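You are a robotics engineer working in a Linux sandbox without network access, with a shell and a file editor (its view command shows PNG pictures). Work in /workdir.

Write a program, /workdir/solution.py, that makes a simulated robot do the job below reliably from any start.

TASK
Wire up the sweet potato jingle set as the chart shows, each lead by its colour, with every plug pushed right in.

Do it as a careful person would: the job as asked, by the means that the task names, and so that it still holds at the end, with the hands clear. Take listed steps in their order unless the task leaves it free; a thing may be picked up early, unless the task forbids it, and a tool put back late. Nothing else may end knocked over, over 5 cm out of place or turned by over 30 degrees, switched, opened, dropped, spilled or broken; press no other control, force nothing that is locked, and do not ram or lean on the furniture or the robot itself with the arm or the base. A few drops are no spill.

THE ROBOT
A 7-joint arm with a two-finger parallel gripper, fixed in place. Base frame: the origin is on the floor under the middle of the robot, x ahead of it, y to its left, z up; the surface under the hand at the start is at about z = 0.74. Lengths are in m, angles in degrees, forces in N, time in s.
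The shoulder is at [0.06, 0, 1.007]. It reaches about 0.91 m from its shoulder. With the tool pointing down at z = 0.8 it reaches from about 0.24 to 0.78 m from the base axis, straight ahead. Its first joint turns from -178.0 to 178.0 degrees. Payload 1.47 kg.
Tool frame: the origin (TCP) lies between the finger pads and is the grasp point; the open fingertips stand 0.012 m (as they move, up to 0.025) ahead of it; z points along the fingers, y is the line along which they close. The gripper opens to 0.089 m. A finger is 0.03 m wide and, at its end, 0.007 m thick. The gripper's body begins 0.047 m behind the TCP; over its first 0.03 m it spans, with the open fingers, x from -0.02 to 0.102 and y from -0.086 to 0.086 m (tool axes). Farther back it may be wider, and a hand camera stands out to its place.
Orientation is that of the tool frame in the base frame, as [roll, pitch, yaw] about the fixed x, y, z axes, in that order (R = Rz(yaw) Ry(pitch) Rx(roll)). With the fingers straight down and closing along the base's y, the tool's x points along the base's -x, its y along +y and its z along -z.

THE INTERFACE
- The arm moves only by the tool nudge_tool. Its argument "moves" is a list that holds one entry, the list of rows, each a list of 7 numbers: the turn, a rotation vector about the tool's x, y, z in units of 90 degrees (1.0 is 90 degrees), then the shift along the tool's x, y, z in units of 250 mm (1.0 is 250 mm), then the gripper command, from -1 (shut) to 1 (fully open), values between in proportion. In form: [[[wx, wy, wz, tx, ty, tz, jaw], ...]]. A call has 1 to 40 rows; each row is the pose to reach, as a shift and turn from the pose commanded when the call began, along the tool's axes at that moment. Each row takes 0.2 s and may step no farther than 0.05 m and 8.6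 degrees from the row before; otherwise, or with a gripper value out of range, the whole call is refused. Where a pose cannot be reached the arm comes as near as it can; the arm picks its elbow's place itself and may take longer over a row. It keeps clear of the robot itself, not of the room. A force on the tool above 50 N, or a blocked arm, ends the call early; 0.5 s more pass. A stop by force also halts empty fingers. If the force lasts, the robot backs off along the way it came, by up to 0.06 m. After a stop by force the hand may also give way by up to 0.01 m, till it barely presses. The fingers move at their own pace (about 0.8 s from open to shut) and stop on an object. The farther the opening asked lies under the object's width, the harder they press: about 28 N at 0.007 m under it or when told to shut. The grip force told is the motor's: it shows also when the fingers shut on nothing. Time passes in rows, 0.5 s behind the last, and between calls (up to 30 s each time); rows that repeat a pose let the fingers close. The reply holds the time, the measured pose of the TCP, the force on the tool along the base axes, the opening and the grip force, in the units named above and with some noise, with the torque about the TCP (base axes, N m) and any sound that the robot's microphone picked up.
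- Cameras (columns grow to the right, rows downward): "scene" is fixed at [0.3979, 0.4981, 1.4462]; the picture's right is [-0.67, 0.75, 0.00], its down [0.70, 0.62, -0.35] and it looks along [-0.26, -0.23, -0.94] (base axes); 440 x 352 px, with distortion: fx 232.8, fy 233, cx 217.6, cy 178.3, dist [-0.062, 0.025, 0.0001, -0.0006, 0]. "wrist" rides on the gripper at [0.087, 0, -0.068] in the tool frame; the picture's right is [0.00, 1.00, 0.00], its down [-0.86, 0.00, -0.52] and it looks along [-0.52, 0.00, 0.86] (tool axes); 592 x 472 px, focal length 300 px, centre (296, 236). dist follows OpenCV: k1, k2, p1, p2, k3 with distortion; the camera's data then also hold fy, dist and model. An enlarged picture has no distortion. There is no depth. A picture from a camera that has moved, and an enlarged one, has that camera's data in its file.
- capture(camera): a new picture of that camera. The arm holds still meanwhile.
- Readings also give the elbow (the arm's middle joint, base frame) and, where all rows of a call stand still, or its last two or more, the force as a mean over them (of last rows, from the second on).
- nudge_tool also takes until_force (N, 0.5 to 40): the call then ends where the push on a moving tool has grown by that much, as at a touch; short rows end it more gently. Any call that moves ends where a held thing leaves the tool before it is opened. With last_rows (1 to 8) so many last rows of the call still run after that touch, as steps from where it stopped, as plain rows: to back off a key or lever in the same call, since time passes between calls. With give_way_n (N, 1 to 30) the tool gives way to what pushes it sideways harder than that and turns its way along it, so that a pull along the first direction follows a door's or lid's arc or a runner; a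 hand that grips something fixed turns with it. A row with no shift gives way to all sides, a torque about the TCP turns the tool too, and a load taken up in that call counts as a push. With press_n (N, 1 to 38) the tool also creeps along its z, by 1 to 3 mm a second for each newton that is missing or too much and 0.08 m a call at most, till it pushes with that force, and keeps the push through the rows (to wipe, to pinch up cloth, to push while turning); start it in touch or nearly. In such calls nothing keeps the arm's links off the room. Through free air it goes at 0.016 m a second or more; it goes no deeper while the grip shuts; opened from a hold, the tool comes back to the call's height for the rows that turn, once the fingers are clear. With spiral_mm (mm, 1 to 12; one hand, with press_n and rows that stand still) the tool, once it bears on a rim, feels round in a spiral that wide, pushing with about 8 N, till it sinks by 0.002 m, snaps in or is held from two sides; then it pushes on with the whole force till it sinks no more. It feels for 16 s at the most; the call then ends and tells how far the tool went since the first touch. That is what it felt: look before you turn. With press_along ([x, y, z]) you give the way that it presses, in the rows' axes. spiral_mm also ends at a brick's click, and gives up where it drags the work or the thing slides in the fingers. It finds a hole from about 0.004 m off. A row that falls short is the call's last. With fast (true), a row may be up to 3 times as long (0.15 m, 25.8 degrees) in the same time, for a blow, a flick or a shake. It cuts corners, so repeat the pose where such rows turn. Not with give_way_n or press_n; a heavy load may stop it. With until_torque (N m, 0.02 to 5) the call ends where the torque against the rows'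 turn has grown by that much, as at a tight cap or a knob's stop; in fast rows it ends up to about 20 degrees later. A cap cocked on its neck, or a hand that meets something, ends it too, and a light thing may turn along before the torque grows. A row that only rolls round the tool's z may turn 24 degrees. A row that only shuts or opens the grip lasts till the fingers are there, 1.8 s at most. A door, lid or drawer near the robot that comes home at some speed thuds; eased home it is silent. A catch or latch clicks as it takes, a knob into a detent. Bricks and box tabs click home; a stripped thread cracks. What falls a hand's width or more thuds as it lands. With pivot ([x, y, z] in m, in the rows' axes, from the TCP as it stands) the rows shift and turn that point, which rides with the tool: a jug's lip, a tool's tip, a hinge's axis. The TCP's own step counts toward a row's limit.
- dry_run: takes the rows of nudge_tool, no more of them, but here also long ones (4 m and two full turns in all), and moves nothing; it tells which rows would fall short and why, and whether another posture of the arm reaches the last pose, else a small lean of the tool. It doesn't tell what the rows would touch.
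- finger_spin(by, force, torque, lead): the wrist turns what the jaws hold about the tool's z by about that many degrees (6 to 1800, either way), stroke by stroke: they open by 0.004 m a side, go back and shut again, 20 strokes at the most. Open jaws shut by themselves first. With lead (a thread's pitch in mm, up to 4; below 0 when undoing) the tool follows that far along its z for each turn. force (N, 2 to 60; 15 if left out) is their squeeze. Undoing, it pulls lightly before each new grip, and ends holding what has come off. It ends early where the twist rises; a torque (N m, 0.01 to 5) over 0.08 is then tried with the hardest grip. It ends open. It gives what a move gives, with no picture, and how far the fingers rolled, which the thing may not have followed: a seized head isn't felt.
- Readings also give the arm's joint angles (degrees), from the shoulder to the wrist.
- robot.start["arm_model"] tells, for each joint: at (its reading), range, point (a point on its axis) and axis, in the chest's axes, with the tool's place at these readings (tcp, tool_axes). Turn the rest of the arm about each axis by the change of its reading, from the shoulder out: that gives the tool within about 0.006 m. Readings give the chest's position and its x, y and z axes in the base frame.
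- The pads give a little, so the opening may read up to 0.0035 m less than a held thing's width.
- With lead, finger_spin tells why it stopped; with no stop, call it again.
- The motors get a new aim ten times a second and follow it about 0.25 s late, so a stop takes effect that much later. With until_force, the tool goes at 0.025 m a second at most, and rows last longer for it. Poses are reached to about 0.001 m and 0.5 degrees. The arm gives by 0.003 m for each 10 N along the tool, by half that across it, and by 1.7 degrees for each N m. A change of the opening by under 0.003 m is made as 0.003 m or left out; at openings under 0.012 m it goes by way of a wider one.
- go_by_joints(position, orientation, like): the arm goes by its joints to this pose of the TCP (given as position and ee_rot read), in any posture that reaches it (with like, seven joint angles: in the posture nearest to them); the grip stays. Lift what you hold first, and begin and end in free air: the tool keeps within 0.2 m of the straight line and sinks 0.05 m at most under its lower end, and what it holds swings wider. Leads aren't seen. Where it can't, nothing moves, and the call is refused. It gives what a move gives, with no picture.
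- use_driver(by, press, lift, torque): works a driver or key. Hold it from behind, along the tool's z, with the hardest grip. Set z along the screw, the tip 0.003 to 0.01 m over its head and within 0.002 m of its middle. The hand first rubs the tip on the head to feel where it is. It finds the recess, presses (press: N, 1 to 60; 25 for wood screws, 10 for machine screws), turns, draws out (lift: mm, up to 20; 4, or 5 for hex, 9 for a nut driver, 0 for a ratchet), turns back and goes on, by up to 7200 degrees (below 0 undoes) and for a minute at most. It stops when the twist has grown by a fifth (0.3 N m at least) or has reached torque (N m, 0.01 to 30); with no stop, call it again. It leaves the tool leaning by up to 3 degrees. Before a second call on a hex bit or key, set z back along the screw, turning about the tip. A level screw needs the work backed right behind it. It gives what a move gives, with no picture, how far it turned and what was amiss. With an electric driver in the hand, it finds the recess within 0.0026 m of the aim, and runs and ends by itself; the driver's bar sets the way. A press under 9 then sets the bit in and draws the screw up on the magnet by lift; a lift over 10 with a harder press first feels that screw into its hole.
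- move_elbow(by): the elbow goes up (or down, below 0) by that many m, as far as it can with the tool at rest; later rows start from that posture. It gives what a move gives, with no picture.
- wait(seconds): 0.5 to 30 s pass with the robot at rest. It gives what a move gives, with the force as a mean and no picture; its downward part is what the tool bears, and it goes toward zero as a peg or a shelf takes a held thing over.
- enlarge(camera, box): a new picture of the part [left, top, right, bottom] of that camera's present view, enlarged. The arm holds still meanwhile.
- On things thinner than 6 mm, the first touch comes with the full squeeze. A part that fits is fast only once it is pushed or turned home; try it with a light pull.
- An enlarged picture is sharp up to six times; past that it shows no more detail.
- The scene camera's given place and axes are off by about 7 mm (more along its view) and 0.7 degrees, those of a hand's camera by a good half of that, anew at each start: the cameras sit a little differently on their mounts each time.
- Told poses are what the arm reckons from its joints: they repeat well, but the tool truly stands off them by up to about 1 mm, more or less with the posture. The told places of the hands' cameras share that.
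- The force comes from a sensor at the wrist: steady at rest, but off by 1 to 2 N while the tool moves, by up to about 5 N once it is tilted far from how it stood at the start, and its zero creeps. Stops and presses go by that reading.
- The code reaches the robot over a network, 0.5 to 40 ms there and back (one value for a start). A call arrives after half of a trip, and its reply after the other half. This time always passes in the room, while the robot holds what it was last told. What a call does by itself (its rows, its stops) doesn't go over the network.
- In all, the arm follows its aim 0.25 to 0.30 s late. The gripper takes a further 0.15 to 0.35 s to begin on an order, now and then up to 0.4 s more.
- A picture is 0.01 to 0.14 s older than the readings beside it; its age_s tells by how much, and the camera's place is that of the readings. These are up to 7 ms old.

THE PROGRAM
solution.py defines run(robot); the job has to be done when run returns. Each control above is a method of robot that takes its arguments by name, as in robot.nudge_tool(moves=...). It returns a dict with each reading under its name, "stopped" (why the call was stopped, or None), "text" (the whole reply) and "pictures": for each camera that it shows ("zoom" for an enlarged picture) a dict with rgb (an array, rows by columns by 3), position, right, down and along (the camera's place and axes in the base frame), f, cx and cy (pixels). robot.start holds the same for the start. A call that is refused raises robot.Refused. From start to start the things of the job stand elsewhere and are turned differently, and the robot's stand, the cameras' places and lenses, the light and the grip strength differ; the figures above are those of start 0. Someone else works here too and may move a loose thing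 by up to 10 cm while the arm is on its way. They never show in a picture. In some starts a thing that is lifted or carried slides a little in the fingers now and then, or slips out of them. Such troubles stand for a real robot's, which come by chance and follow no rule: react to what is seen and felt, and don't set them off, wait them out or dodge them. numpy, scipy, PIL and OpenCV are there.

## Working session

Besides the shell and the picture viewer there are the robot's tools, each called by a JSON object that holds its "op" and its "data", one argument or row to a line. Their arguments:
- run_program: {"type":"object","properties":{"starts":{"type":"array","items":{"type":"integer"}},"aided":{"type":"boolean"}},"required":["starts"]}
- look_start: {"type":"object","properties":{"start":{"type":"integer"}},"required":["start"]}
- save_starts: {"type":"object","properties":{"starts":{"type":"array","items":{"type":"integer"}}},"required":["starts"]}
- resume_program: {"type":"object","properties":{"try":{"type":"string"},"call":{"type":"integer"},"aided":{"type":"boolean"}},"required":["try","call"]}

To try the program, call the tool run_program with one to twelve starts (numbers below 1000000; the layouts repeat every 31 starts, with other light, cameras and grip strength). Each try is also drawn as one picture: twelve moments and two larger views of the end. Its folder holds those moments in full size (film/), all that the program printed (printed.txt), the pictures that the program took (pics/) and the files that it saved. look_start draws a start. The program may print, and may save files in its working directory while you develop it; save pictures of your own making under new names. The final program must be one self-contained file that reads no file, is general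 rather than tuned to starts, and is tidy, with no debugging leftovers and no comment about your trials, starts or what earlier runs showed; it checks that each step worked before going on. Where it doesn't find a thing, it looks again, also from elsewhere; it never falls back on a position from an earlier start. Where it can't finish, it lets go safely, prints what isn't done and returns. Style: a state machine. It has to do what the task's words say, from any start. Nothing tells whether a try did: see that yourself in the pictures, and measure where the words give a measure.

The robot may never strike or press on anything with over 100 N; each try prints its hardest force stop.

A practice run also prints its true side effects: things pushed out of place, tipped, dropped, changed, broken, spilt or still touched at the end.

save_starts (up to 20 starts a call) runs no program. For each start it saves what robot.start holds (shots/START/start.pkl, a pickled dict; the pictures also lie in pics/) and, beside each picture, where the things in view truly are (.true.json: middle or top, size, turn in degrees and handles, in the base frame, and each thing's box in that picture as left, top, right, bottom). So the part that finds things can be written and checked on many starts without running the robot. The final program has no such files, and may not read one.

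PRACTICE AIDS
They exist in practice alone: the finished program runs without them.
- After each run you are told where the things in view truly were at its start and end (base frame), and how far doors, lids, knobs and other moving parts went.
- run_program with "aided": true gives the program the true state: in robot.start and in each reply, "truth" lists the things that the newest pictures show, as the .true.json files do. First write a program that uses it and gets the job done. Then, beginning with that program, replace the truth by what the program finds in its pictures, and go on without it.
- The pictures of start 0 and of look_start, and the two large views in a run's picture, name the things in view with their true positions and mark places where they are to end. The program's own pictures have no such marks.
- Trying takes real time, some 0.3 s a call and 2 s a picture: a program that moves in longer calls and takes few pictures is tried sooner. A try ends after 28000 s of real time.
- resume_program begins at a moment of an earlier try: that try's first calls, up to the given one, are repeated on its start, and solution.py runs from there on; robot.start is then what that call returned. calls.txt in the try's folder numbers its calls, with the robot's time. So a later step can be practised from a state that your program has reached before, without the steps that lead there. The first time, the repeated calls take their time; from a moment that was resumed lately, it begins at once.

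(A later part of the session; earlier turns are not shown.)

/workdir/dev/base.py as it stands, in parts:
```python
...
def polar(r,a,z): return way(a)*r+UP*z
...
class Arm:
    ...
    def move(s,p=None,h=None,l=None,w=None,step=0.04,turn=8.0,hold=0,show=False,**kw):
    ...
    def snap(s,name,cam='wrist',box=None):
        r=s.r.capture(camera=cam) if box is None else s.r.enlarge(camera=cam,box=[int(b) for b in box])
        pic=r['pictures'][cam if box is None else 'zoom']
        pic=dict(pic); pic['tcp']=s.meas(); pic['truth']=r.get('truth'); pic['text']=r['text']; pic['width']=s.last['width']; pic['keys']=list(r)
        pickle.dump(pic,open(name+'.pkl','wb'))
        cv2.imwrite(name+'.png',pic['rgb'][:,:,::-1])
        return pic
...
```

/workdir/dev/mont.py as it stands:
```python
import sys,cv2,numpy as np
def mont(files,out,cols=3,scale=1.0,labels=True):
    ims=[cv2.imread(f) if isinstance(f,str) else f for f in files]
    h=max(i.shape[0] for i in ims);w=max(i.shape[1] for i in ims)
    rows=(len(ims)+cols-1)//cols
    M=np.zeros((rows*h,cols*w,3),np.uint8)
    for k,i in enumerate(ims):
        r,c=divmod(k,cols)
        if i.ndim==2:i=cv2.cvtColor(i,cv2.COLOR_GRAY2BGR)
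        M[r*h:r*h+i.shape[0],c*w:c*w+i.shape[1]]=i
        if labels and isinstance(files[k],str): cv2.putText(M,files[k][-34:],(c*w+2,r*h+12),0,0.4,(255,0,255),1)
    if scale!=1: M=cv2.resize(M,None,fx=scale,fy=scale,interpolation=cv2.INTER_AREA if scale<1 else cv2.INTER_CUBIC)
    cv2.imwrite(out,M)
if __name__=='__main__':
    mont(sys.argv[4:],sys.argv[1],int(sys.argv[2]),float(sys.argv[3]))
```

{"op": "run_program", "data": {
  "starts": [0,1,2,3,4,5,6,7],
  "aided": true
}}

```text
start 0: the program ran to its end; ended at 17 s after 16 calls; force stops 0; side effects: none; picture: runs/009_start0/film.png
truly, at the start (base frame, m): red lead middle [0.062, 0.629, 0.743]; red plug middle [0.109, 0.493, 0.747], turned -151.0 degrees; red plug middle [0.155, 0.518, 0.747], turned -151.0 degrees; green lead middle [0.548, 0.313, 0.743]; green plug middle [0.419, 0.359, 0.747], turned 75.0 degrees; green plug middle [0.433, 0.41, 0.747], turned 75.0 degrees; blue lead middle [0.16, 0.653, 0.743]; blue plug middle [0.253, 0.539, 0.747], turned -131.0 degrees; blue plug middle [0.287, 0.578, 0.747], turned -131.0 degrees; yellow lead middle [0.462, 0.134, 0.743]; yellow plug middle [0.365, 0.241, 0.747], turned 32.0 degrees; yellow plug middle [0.41, 0.269, 0.747], turned 32.0 degrees
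truly, at the end (base frame, m): red lead middle [0.062, 0.629, 0.743]; red plug middle [0.109, 0.493, 0.747], turned -151.0 degrees; red plug middle [0.155, 0.518, 0.747], turned -151.0 degrees; green lead middle [0.548, 0.313, 0.743]; green plug middle [0.419, 0.359, 0.747], turned 75.0 degrees; green plug middle [0.433, 0.41, 0.747], turned 75.0 degrees; blue lead middle [0.16, 0.653, 0.743]; blue plug middle [0.253, 0.539, 0.747], turned -131.0 degrees; blue plug middle [0.287, 0.578, 0.747], turned -131.0 degrees; yellow lead middle [0.462, 0.134, 0.743]; yellow plug middle [0.365, 0.241, 0.747], turned 32.0 degrees; yellow plug middle [0.41, 0.269, 0.747], turned 32.0 degrees
-0.01] F [-0.3, -0.4, -0.4] w 0.0135 0.0 q [70, -21, 11, 112, 3, 76, 5] None t 3.6 real 1.9
move [0.2498 0.35   1.14  ] err [ 0.2 -0.  -0.2] [0.06 0.2  0.19] F [-0.2, -0.2, -0.5] w 0.0135 0.2 q [59, -24, 2, 116, 0, 77, 7] None t 5.2 real 0.9
move [0.2278 0.4374 0.86  ] err [-0.1 -0.   0. ] [0.1  0.   0.09] F [-0.2, 0.0, -0.1] w 0.0135 0.1 q [68, 8, 1, 126, 0, 46, -75] None t 8.4 real 1.7
move [0.2278 0.4374 0.86  ] err [-0.1 -0.1  0. ] [0.1  0.   0.09] F [-0.3, 0.0, -0.3] w 0.0888 0.0 q [68, 8, 1, 126, 0, 46, -75] None t 11.2 real 1.4
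move [0.2031 0.3446 1.03  ] err [ 0.8 -0.6 -0.1] [-0.04  0.1   0.08] F [0.2, 0.7, -0.1] w 0.0888 0.0 q [61, -2, -4, 108, 15, 97, -148] None t 13.7 real 1.3
move [0.1848 0.3548 1.03  ] err [ 0.1 -0.3 -0.2] [0.16 0.1  0.08] F [0.3, 0.9, -0.2] w 0.0888 0.0 q [64, 3, 1, 102, 7, 102, -164] None t 15.3 real 0.9
move [0.0575 0.4362 1.03  ] err [-0.3  0.2  0. ] [0.16 0.1  0.08] F [0.3, 0.5, 0.0] w 0.0888 0.0 q [80, 14, 4, 89, 11, 103, -155] None t 16.9 real 0.9

start 1: the program ran to its end; ended at 17 s after 16 calls; force stops 0; side effects: none; picture: runs/009_start1/film.png
truly, at the start (base frame, m): red lead middle [0.076, 0.408, 0.743]; red plug middle [0.203, 0.339, 0.747], turned -108.0 degrees; red plug middle [0.219, 0.388, 0.747], turned -108.0 degrees; green lead middle [0.547, 0.208, 0.743]; green plug middle [0.418, 0.279, 0.747], turned 51.0 degrees; green plug middle [0.451, 0.319, 0.747], turned 51.0 degrees; blue lead middle [0.263, 0.453, 0.743]; blue plug middle [0.354, 0.337, 0.747], turned -132.0 degrees; blue plug middle [0.388, 0.375, 0.747], turned -132.0 degrees; yellow lead middle [0.398, 0.033, 0.74]; yellow plug middle [0.327, 0.159, 0.747], turned 19.0 degrees; yellow plug middle [0.376, 0.175, 0.747], turned 19.0 degrees
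truly, at the end (base frame, m): red lead middle [0.076, 0.408, 0.743]; red plug middle [0.203, 0.339, 0.747], turned -108.0 degrees; red plug middle [0.219, 0.388, 0.747], turned -108.0 degrees; green lead middle [0.547, 0.208, 0.743]; green plug middle [0.418, 0.279, 0.747], turned 51.0 degrees; green plug middle [0.451, 0.319, 0.747], turned 51.0 degrees; blue lead middle [0.263, 0.453, 0.743]; blue plug middle [0.354, 0.337, 0.747], turned -132.0 degrees; blue plug middle [0.388, 0.375, 0.747], turned -132.0 degrees; yellow lead middle [0.398, 0.033, 0.74]; yellow plug middle [0.327, 0.159, 0.747], turned 19.0 degrees; yellow plug middle [0.376, 0.175, 0.747], turned 19.0 degrees
0.2] w 0.0137 0.1 q [70, -20, 13, 112, 4, 76, 5] None t 3.4 real 1.8
move [0.325  0.2816 1.14  ] err [ 0.3 -0.7  0.1] [ 0.22  0.1  -0.09] F [0.0, 0.0, 0.1] w 0.0137 0.1 q [53, -26, -4, 117, -4, 77, 9] None t 5.6 real 1.2
move [0.2777 0.3185 0.86  ] err [-0.6 -0.6 -0.7] [-0.1   0.1   0.21] F [0.1, 0.0, 0.0] w 0.0137 0.0 q [71, -7, -15, 144, -2, 43, -73] None t 9.0 real 1.7
move [0.2777 0.3185 0.86  ] err [-0.6 -0.6 -0.5] [-0.1   0.1   0.21] F [0.2, -0.1, -0.2] w 0.0888 0.0 q [71, -7, -15, 144, -2, 43, -73] None t 11.4 real 1.1
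move [0.2783 0.2873 1.03  ] err [-0.2 -0.3  0.2] [-0.25 -0.2   0.28] F [0.1, 0.3, -0.7] w 0.0888 0.0 q [73, -4, -30, 111, 13, 97, -147] None t 14.1 real 1.3
move [0.2629 0.3015 1.03  ] err [-0.2  0.1  0.2] [-0.11  0.   -0.17] F [0.2, 0.1, -0.5] w 0.0888 0.1 q [76, 1, -25, 105, 8, 102, -166] None t 15.7 real 0.8
move [0.1583 0.4105 1.03  ] err [-0.5  0.2 -0.1] [0.   0.   0.19] F [0.4, 0.1, -0.5] w 0.0888 0.0 q [90, 11, -22, 93, 14, 103, -159] None t 17.4 real 0.8

start 2: the program ran to its end; ended at 17 s after 16 calls; force stops 0; side effects: none; picture: runs/009_start2/film.png
truly, at the start (base frame, m): red lead middle [0.007, 0.515, 0.743]; green lead middle [0.445, 0.229, 0.743]; green plug middle [0.322, 0.309, 0.747], turned 47.0 degrees; green plug middle [0.357, 0.347, 0.747], turned 47.0 degrees; blue lead middle [0.111, 0.616, 0.743]; yellow lead middle [0.285, 0.22, 0.743]; wiring chart middle [0.54, 0.615, 0.873], turned -40.0 degrees
truly, at the end (base frame, m): red lead middle [0.007, 0.515, 0.743]; red plug middle [0.092, 0.398, 0.747], turned -134.0 degrees; red plug middle [0.128, 0.436, 0.747], turned -134.0 degrees; green lead middle [0.445, 0.229, 0.743]; green plug middle [0.322, 0.309, 0.747], turned 47.0 degrees; green plug middle [0.357, 0.347, 0.747], turned 47.0 degrees; blue lead middle [0.111, 0.616, 0.743]; blue plug middle [0.15, 0.48, 0.747], turned -163.0 degrees; blue plug middle [0.2, 0.495, 0.747], turned -163.0 degrees; yellow lead middle [0.285, 0.22, 0.743]; yellow plug middle [0.191, 0.331, 0.747], turned 30.0 degrees; yellow plug middle [0.236, 0.357, 0.747], turned 30.0 degrees
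4, 0.0, 0.0] w 0.0141 0.1 q [28, -27, 13, 117, 6, 78, 0] None t 4.3 real 2.4
move [0.2018 0.3797 1.14  ] err [-0.6  0.6 -0.2] [-0.02 -0.2   0.1 ] F [-0.1, -0.1, -0.1] w 0.0141 0.0 q [38, -25, 24, 114, 10, 78, -2] None t 6.1 real 0.9
move [0.1424 0.3913 0.86  ] err [-0.7 -0.4 -0.1] [ 0.1   0.1  -0.09] F [0.1, 0.1, 0.1] w 0.0141 0.0 q [54, -4, 24, 141, 3, 43, -76] None t 9.3 real 1.7
move [0.1424 0.3913 0.86  ] err [-0.5 -0.5 -0.1] [0.1  0.2  0.01] F [-0.1, 0.3, 0.1] w 0.0887 0.0 q [54, -4, 24, 141, 3, 43, -76] None t 11.7 real 1.2
move [0.1562 0.3682 1.03  ] err [ 0.1 -0.1  0.4] [0.1  0.   0.01] F [-0.2, 0.1, 0.0] w 0.0887 0.1 q [54, 0, 11, 106, 15, 98, -148] None t 14.3 real 1.3
move [0.1368 0.3759 1.03  ] err [0.  0.  0.3] [-0.1   0.1   0.01] F [0.1, 0.3, 0.2] w 0.0887 0.1 q [58, 4, 16, 100, 7, 102, -163] None t 15.9 real 0.8
move [-1.00e-04  4.40e-01  1.03e+00] err [-0.6  0.4 -0.1] [0.05 0.1  0.09] F [0.1, 0.1, 0.3] w 0.0887 0.0 q [73, 16, 22, 87, 7, 103, -152] None t 17.4 real 0.9

start 3: the program ran to its end; ended at 19 s after 16 calls; force stops 0; side effects: none; picture: runs/009_start3/film.png
truly, at the start (base frame, m): red lead middle [-0.003, 0.479, 0.742]; red plug middle [0.135, 0.433, 0.747], turned -98.0 degrees; red plug middle [0.142, 0.485, 0.747], turned -98.0 degrees; green lead middle [0.517, 0.224, 0.743]; green plug middle [0.388, 0.284, 0.747], turned 64.0 degrees; green plug middle [0.411, 0.33, 0.747], turned 64.0 degrees; blue lead middle [0.16, 0.559, 0.743]; blue plug middle [0.216, 0.423, 0.747], turned -148.0 degrees; blue plug middle [0.26, 0.451, 0.747], turned -148.0 degrees; yellow lead middle [0.397, 0.203, 0.743]; yellow plug middle [0.298, 0.291, 0.747], turned 57.0 degrees; yellow plug middle [0.326, 0.335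, 0.747], turned 57.0 degrees
truly, at the end (base frame, m): red lead middle [-0.003, 0.479, 0.742]; red plug middle [0.135, 0.433, 0.747], turned -98.0 degrees; red plug middle [0.142, 0.485, 0.747], turned -98.0 degrees; green lead middle [0.517, 0.224, 0.743]; green plug middle [0.388, 0.284, 0.747], turned 64.0 degrees; green plug middle [0.411, 0.33, 0.747], turned 64.0 degrees; blue lead middle [0.16, 0.559, 0.743]; blue plug middle [0.216, 0.423, 0.747], turned -148.0 degrees; blue plug middle [0.26, 0.451, 0.747], turned -148.0 degrees; yellow lead middle [0.397, 0.203, 0.743]; yellow plug middle [0.298, 0.291, 0.747], turned 57.0 degrees; yellow plug middle [0.326, 0.335, 0.747], turned 57.0 degrees
, 0.3] w 0.0137 0.1 q [25, -29, -1, 119, -1, 78, 4] None t 4.8 real 2.7
move [0.2507 0.3493 1.14  ] err [-0.2  0.1  0.2] [-0.05  0.1   0.23] F [-0.1, 0.5, -0.1] w 0.0137 0.0 q [40, -26, 17, 115, 7, 77, 1] None t 7.0 real 1.2
move [0.2027 0.3866 0.86  ] err [-0.3 -0.2  0. ] [ 0.    0.4  -0.27] F [0.2, 0.3, -0.1] w 0.0137 0.1 q [54, -2, 15, 138, 1, 43, -76] None t 10.2 real 1.6
move [0.2027 0.3866 0.86  ] err [-0.2 -0.3  0.1] [-0.1   0.4  -0.17] F [0.0, 0.4, -0.4] w 0.0885 0.0 q [54, -2, 15, 138, 1, 43, -76] None t 13.0 real 1.3
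move [0.204  0.3441 1.03  ] err [ 0.2 -0.3  0.8] [-0.22  0.1  -0.15] F [0.7, -1.1, -0.5] w 0.0885 0.1 q [53, -2, 4, 108, 15, 97, -149] None t 15.6 real 1.3
move [0.1857 0.3543 1.03  ] err [ 0.3 -0.1 -0.5] [-0.17  0.2  -0.06] F [1.1, -1.0, -0.1] w 0.0885 0.0 q [57, 3, 8, 102, 7, 102, -164] None t 17.2 real 0.8
move [0.0587 0.4361 1.03  ] err [ 0.2  0.2 -0.1] [-0.02  0.2  -0.15] F [1.1, -1.0, 0.0] w 0.0885 0.2 q [72, 14, 14, 89, 9, 103, -154] None t 18.9 real 0.9

start 4: the program ran to its end; ended at 19 s after 16 calls; force stops 0; side effects: none; picture: runs/009_start4/film.png
truly, at the start (base frame, m): red lead middle [0.148, 0.589, 0.743]; red plug middle [0.192, 0.451, 0.747], turned -152.0 degrees; red plug middle [0.238, 0.476, 0.747], turned -152.0 degrees; green lead middle [0.608, 0.268, 0.743]; green plug middle [0.476, 0.333, 0.747], turned 54.0 degrees; green plug middle [0.506, 0.375, 0.747], turned 54.0 degrees; blue lead middle [0.322, 0.585, 0.743]; blue plug middle [0.384, 0.457, 0.747], turned -153.0 degrees; blue plug middle [0.43, 0.481, 0.747], turned -153.0 degrees; yellow lead middle [0.486, 0.268, 0.743]; yellow plug middle [0.347, 0.309, 0.747], turned 63.0 degrees; yellow plug middle [0.371, 0.356, 0.747], turned 63.0 degrees
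truly, at the end (base frame, m): red lead middle [0.148, 0.589, 0.743]; red plug middle [0.192, 0.451, 0.747], turned -152.0 degrees; red plug middle [0.238, 0.476, 0.747], turned -152.0 degrees; green lead middle [0.608, 0.268, 0.743]; green plug middle [0.476, 0.333, 0.747], turned 54.0 degrees; green plug middle [0.506, 0.375, 0.747], turned 54.0 degrees; blue lead middle [0.322, 0.585, 0.743]; blue plug middle [0.384, 0.457, 0.747], turned -153.0 degrees; blue plug middle [0.43, 0.481, 0.747], turned -153.0 degrees; yellow lead middle [0.486, 0.268, 0.743]; yellow plug middle [0.347, 0.309, 0.747], turned 63.0 degrees; yellow plug middle [0.371, 0.356, 0.747], turned 63.0 degrees
 [0.0, 0.1, 0.1] w 0.0144 0.0 q [45, -29, -13, 118, -8, 78, 11] None t 4.8 real 2.5
move [0.2893 0.3182 1.14  ] err [-0.8  0.4  0.1] [-0.2  -0.2   0.02] F [0.0, -0.1, 0.2] w 0.0144 0.2 q [57, -25, -1, 116, -2, 77, 8] None t 6.7 real 1.0
move [0.2912 0.4272 0.86  ] err [-0.4 -0.   0. ] [0.   0.   0.02] F [0.1, 0.1, 0.1] w 0.0144 0.1 q [65, 11, -4, 122, 1, 47, -77] None t 10.0 real 1.7
move [0.2912 0.4272 0.86  ] err [-0.4  0.1 -0.5] [0.   0.   0.02] F [0.1, 0.0, -0.1] w 0.0888 0.1 q [65, 11, -4, 122, 1, 47, -77] None t 12.8 real 1.3
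move [0.2423 0.3183 1.03  ] err [-0.1 -0.4  0.5] [-0.16 -0.1  -0.07] F [0.3, 0.1, -0.1] w 0.0888 0.0 q [57, -3, -7, 109, 14, 97, -149] None t 15.4 real 1.4
move [0.2253 0.3305 1.03  ] err [-0.1 -0.2  0.2] [-0.06 -0.1  -0.07] F [0.4, 0.0, 0.1] w 0.0888 0.0 q [60, 2, -2, 104, 7, 102, -165] None t 17.1 real 0.8
move [0.1085 0.4264 1.03  ] err [-0.6  1.  -0.4] [0.09 0.1  0.02] F [0.3, 0.2, 0.1] w 0.0888 0.1 q [76, 12, 1, 91, 11, 103, -156] None t 18.8 real 0.9

start 5: the program ran to its end; ended at 17 s after 16 calls; force stops 0; side effects: none; picture: runs/009_start5/film.png
truly, at the start (base frame, m): red lead middle [0.138, 0.495, 0.743]; red plug middle [0.249, 0.402, 0.747], turned -120.0 degrees; red plug middle [0.274, 0.447, 0.747], turned -120.0 degrees; green lead middle [0.593, 0.224, 0.743]; green plug middle [0.485, 0.324, 0.747], turned 37.0 degrees; green plug middle [0.527, 0.355, 0.747], turned 37.0 degrees; blue lead middle [0.38, 0.556, 0.743]; blue plug middle [0.419, 0.43, 0.747], turned -175.0 degrees; blue plug middle [0.47, 0.435, 0.747], turned -175.0 degrees; yellow lead middle [0.508, 0.164, 0.743]; yellow plug middle [0.399, 0.258, 0.747], turned 39.0 degrees; yellow plug middle [0.44, 0.291, 0.747], turned 39.0 degrees
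truly, at the end (base frame, m): red lead middle [0.138, 0.495, 0.743]; red plug middle [0.249, 0.402, 0.747], turned -120.0 degrees; red plug middle [0.274, 0.447, 0.747], turned -120.0 degrees; green lead middle [0.593, 0.224, 0.743]; green plug middle [0.485, 0.324, 0.747], turned 37.0 degrees; green plug middle [0.527, 0.355, 0.747], turned 37.0 degrees; blue lead middle [0.38, 0.556, 0.743]; blue plug middle [0.419, 0.43, 0.747], turned -175.0 degrees; blue plug middle [0.47, 0.435, 0.747], turned -175.0 degrees; yellow lead middle [0.508, 0.164, 0.743]; yellow plug middle [0.399, 0.258, 0.747], turned 39.0 degrees; yellow plug middle [0.44, 0.291, 0.747], turned 39.0 degrees
.2, -0.1, 0.2] w 0.0141 0.1 q [67, -21, 12, 112, 3, 76, 5] None t 3.6 real 1.9
move [0.3194 0.2879 1.14  ] err [0.5 0.3 0.2] [ 0.07 -0.1   0.14] F [-0.1, -0.3, 0.3] w 0.0141 0.0 q [53, -26, -3, 117, -3, 77, 8] None t 5.5 real 1.1
move [0.3335 0.3979 0.86  ] err [-0.2  0.7  0. ] [-0.1   0.1  -0.06] F [0.2, 0.0, 0.3] w 0.0141 0.1 q [62, 10, -7, 123, 2, 47, -78] None t 8.8 real 1.8
move [0.3335 0.3979 0.86  ] err [-0.3  0.5  0.1] [-0.1   0.1  -0.06] F [0.1, 0.0, 0.1] w 0.0887 0.1 q [62, 10, -7, 123, 2, 47, -78] None t 11.2 real 1.2
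move [0.2726 0.2927 1.03  ] err [0.2 0.5 0.1] [-0.27 -0.2  -0.05] F [0.3, -0.2, -0.1] w 0.0887 0.0 q [55, -4, -11, 110, 14, 97, -149] None t 13.7 real 1.4
move [0.2569 0.3066 1.03  ] err [-0.   0.5  0.4] [ 0.02  0.   -0.23] F [0.4, -0.1, -0.2] w 0.0887 0.0 q [58, 1, -6, 105, 7, 102, -165] None t 15.3 real 0.9
move [0.1502 0.4136 1.03  ] err [-0.2  0.2  0.1] [0.03 0.1  0.12] F [0.4, 0.0, -0.2] w 0.0887 0.1 q [73, 11, -3, 92, 12, 102, -156] None t 17.0 real 0.9

start 6: the program ran to its end; ended at 19 s after 16 calls; force stops 0; side effects: none; picture: runs/009_start6/film.png
truly, at the start (base frame, m): red lead middle [0.109, 0.475, 0.741]; red plug middle [0.229, 0.393, 0.747], turned -114.0 degrees; red plug middle [0.25, 0.441, 0.747], turned -114.0 degrees; green lead middle [0.498, 0.341, 0.743]; green plug middle [0.378, 0.425, 0.747], turned 45.0 degrees; green plug middle [0.415, 0.462, 0.747], turned 45.0 degrees; blue lead middle [0.286, 0.658, 0.743]; blue plug middle [0.334, 0.533, 0.747], turned -167.0 degrees; blue plug middle [0.385, 0.545, 0.747], turned -167.0 degrees; yellow lead middle [0.439, 0.167, 0.743]; yellow plug middle [0.337, 0.27, 0.747], turned 35.0 degrees; yellow plug middle [0.38, 0.299, 0.747], turned 35.0 degrees
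truly, at the end (base frame, m): red lead middle [0.109, 0.475, 0.741]; red plug middle [0.229, 0.393, 0.747], turned -114.0 degrees; red plug middle [0.25, 0.441, 0.747], turned -114.0 degrees; green lead middle [0.498, 0.341, 0.743]; green plug middle [0.378, 0.425, 0.747], turned 45.0 degrees; blue lead middle [0.286, 0.658, 0.743]; blue plug middle [0.334, 0.533, 0.747], turned -167.0 degrees; blue plug middle [0.385, 0.545, 0.747], turned -167.0 degrees; yellow lead middle [0.439, 0.167, 0.743]; yellow plug middle [0.337, 0.27, 0.747], turned 35.0 degrees; yellow plug middle [0.38, 0.299, 0.747], turned 35.0 degrees
-0.08] F [-0.7, -0.3, 0.0] w 0.0136 0.0 q [31, -29, -8, 119, -5, 78, 7] None t 5.0 real 2.6
move [0.2694 0.3351 1.14  ] err [-0.3  0.3  0. ] [ 0.02  0.1  -0.1 ] F [-0.2, -0.6, -0.3] w 0.0136 0.1 q [48, -25, 8, 116, 3, 77, 4] None t 7.4 real 1.3
move [0.2613 0.4382 0.86  ] err [-0.3  0.3 -0.5] [-0.  -0.1 -0.1] F [0.3, 0.1, 0.7] w 0.0136 0.1 q [58, 10, 8, 123, -2, 47, -74] None t 10.7 real 1.7
move [0.2613 0.4382 0.86  ] err [ 0.   0.1 -0.5] [-0.  -0.1 -0. ] F [0.2, 0.0, 0.6] w 0.0888 0.1 q [57, 10, 8, 123, -2, 47, -74] None t 13.4 real 1.3
move [0.2225 0.3324 1.03  ] err [ 0.6 -0.2  0.3] [-0.1 -0.3 -0. ] F [0.5, -0.1, 1.3] w 0.0888 0.1 q [49, -2, 5, 109, 15, 97, -149] None t 16.0 real 1.4
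move [0.2048 0.3436 1.03  ] err [0.1 0.4 0.3] [-0.05  0.    0.09] F [0.4, 0.0, 1.4] w 0.0888 0.1 q [53, 2, 10, 103, 7, 102, -164] None t 17.7 real 0.9
move [0.0825 0.4322 1.03  ] err [ 0.1  0.1 -0.1] [0.01 0.1  0.18] F [0.7, 0.4, 1.1] w 0.0888 0.1 q [69, 13, 13, 90, 9, 102, -154] None t 19.3 real 0.9

start 7: the program ran to its end; ended at 17 s after 16 calls; force stops 0; side effects: none; picture: runs/009_start7/film.png
truly, at the start (base frame, m): red lead middle [0.147, 0.447, 0.743]; red plug middle [0.175, 0.305, 0.747], turned -159.0 degrees; red plug middle [0.223, 0.324, 0.747], turned -159.0 degrees; green lead middle [0.462, 0.172, 0.743]; green plug middle [0.371, 0.287, 0.747], turned 28.0 degrees; green plug middle [0.417, 0.312, 0.747], turned 28.0 degrees; blue lead middle [0.257, 0.598, 0.764]; blue plug middle [0.255, 0.459, 0.747], turned -172.0 degrees; blue plug middle [0.307, 0.466, 0.747], turned -172.0 degrees; yellow lead middle [0.389, 0.218, 0.744]; yellow plug middle [0.29, 0.285, 0.747], turned 78.0 degrees; yellow plug middle [0.301, 0.336, 0.747], turned 78.0 degrees; wiring chart middle [0.59, 0.635, 0.873], turned -44.0 degrees
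truly, at the end (base frame, m): red lead middle [0.147, 0.447, 0.743]; red plug middle [0.175, 0.305, 0.747], turned -159.0 degrees; red plug middle [0.223, 0.324, 0.747], turned -159.0 degrees; green lead middle [0.462, 0.172, 0.743]; green plug middle [0.371, 0.287, 0.747], turned 28.0 degrees; green plug middle [0.417, 0.312, 0.747], turned 28.0 degrees; blue lead middle [0.257, 0.598, 0.764]; blue plug middle [0.255, 0.459, 0.747], turned -172.0 degrees; blue plug middle [0.307, 0.466, 0.747], turned -172.0 degrees; yellow lead middle [0.389, 0.218, 0.744]; yellow plug middle [0.29, 0.285, 0.747], turned 78.0 degrees; yellow plug middle [0.301, 0.336, 0.747], turned 78.0 degrees
-0.1, 0.0, 0.0] w 0.014 0.0 q [38, -26, 11, 116, 5, 77, 2] None t 4.2 real 2.3
move [0.2772 0.3287 1.14  ] err [ 0.6  0.4 -0.2] [ 0.11 -0.   -0.04] F [0.1, -0.2, -0.2] w 0.014 0.0 q [39, -26, 13, 116, 6, 77, 1] None t 5.2 real 0.6
move [0.2253 0.3587 0.86  ] err [-0.4  0.  -0.1] [-0.   -0.1  -0.24] F [-0.2, 0.0, -0.3] w 0.014 0.1 q [55, -5, 11, 142, 1, 43, -76] None t 8.6 real 1.7
move [0.2253 0.3587 0.86  ] err [-0.4  0.  -0.1] [-0.   -0.1  -0.14] F [-0.1, 0.0, -0.4] w 0.0885 0.1 q [55, -5, 11, 142, 1, 43, -76] None t 11.2 real 1.3
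move [0.2302 0.3271 1.03  ] err [0.8 0.1 0.4] [ 0.21 -0.   -0.21] F [0.2, 0.4, 0.0] w 0.0885 0.1 q [55, -2, -2, 109, 14, 98, -149] None t 13.9 real 1.4
move [0.2128 0.3387 1.03  ] err [-0.3 -0.2  0. ] [-0.09 -0.1  -0.21] F [-0.3, 0.2, 0.2] w 0.0885 0.0 q [58, 2, 2, 103, 8, 102, -165] None t 15.6 real 0.8
move [0.0925 0.4302 1.03  ] err [-0.5 -0.5  0.4] [-0.03  0.    0.06] F [0.0, 0.1, 0.0] w 0.0885 0.0 q [68, 13, 12, 91, 9, 102, -154] None t 17.2 real 0.9
```

```bash
cd /workdir; ls runs; grep move runs/*9_start0/printed.txt | cut -c1-200
```

```text
002_start1
004_start0
005_start0
006_start0
007_start0
008_start0
009_start0
009_start1
009_start2
009_start3
009_start4
009_start5
009_start6
009_start7
move [0.107  0.4165 1.14  ] err [-0.2  0.   0.3] [ 0.    0.2  -0.01] F [-0.3, -0.4, -0.4] w 0.0135 0.0 q [70, -21, 11, 112, 3, 76, 5] None t 3.6 real 1.9
move [0.2498 0.35   1.14  ] err [ 0.2 -0.  -0.2] [0.06 0.2  0.19] F [-0.2, -0.2, -0.5] w 0.0135 0.2 q [59, -24, 2, 116, 0, 77, 7] None t 5.2 real 0.9
move [0.2278 0.4374 0.86  ] err [-0.1 -0.   0. ] [0.1  0.   0.09] F [-0.2, 0.0, -0.1] w 0.0135 0.1 q [68, 8, 1, 126, 0, 46, -75] None t 8.4 real 1.7
move [0.2278 0.4374 0.86  ] err [-0.1 -0.1  0. ] [0.1  0.   0.09] F [-0.3, 0.0, -0.3] w 0.0888 0.0 q [68, 8, 1, 126, 0, 46, -75] None t 11.2 real 1.4
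move [0.2031 0.3446 1.03  ] err [ 0.8 -0.6 -0.1] [-0.04  0.1   0.08] F [0.2, 0.7, -0.1] w 0.0888 0.0 q [61, -2, -4, 108, 15, 97, -148] None t 13.7 real 1.3
move [0.1848 0.3548 1.03  ] err [ 0.1 -0.3 -0.2] [0.16 0.1  0.08] F [0.3, 0.9, -0.2] w 0.0888 0.0 q [64, 3, 1, 102, 7, 102, -164] None t 15.3 real 0.9
move [0.0575 0.4362 1.03  ] err [-0.3  0.2  0. ] [0.16 0.1  0.08] F [0.3, 0.5, 0.0] w 0.0888 0.0 q [80, 14, 4, 89, 11, 103, -155] None t 16.9 real 0.9
```

```bash
cd /workdir/runs; python3 ../dev/mont.py /tmp/m1.png 4 0.75 009_start{2,5,7}/{o2,f88,ul,ur}.png
```

```text
(no output)
```

View /tmp/m1.png

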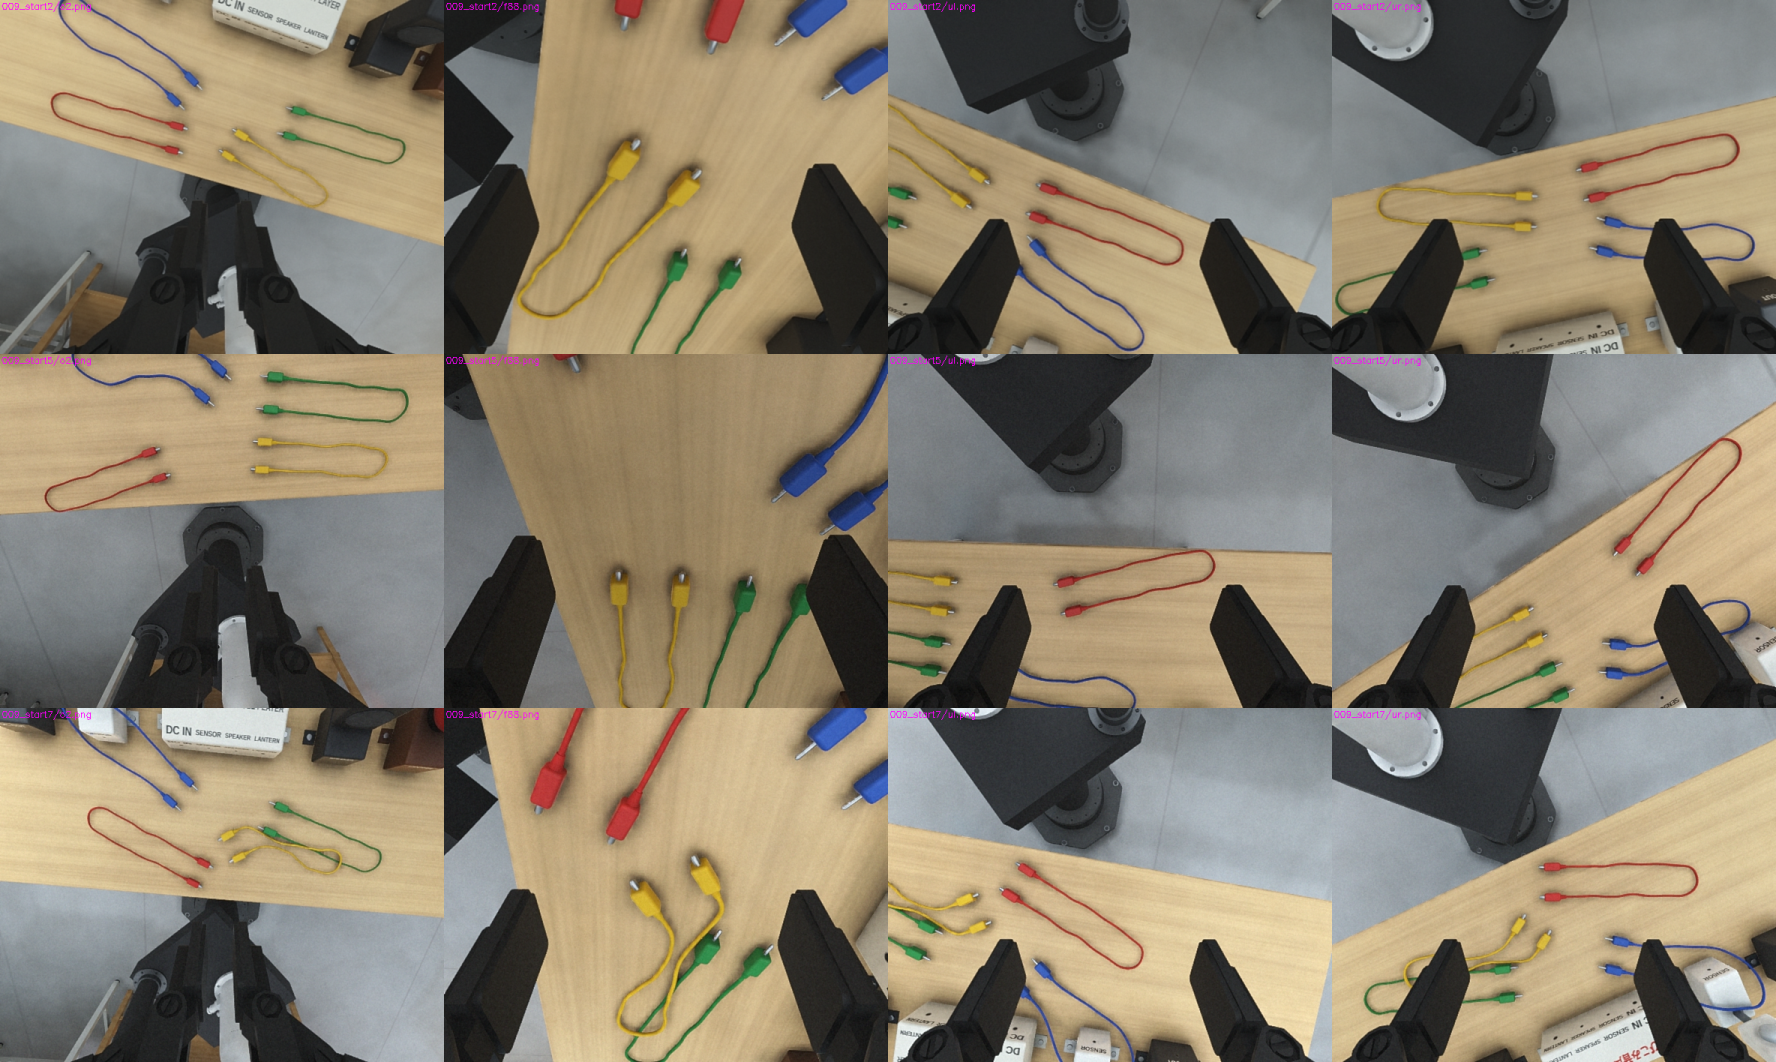

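```bash
cd /workdir
cat dev/base.py > solution.py; cat >> solution.py <<'E'
import builtins
def print(*a): builtins.print(*a,file=open('log.txt','a'))
def run(robot):
    a=Arm(robot)
    az=np.degrees(np.arctan2(a.p[1],a.p[0]))
    a.move(polar(.46,az,1.14),az,22,hold=1)
    p=a.snap('o1')
    c=np.mean([t['centre'] for t in p['truth'] if 'plug' in t['name']],0); az=np.degrees(np.arctan2(c[1],c[0]))
    a.move(polar(.46,az,1.14),az,22,hold=1)
    a.snap('o2'); a.snap('o2l',box=[0,20,340,292]); a.snap('o2r',box=[252,20,592,292])
    a.move(polar(np.hypot(*c[:2])-.03,az+8,.83),az+90,10,hold=1)
    a.snap('f88',box=[86,136,506,472])
    a.move(w=.014,hold=5)
    a.snap('f14',box=[216,240,376,368])
    a.move(polar(.42,az+5,1.03),az+180-30,-24,w=.0888,hold=1); a.snap('ur')
    a.move(polar(.42,az+8,1.03),az+180-5,-24,hold=1); a.snap('uc')
    a.move(polar(.46,az+28,1.03),az+180+5,-24,hold=1); a.snap('ul')
E
```

```text
(no output)
```

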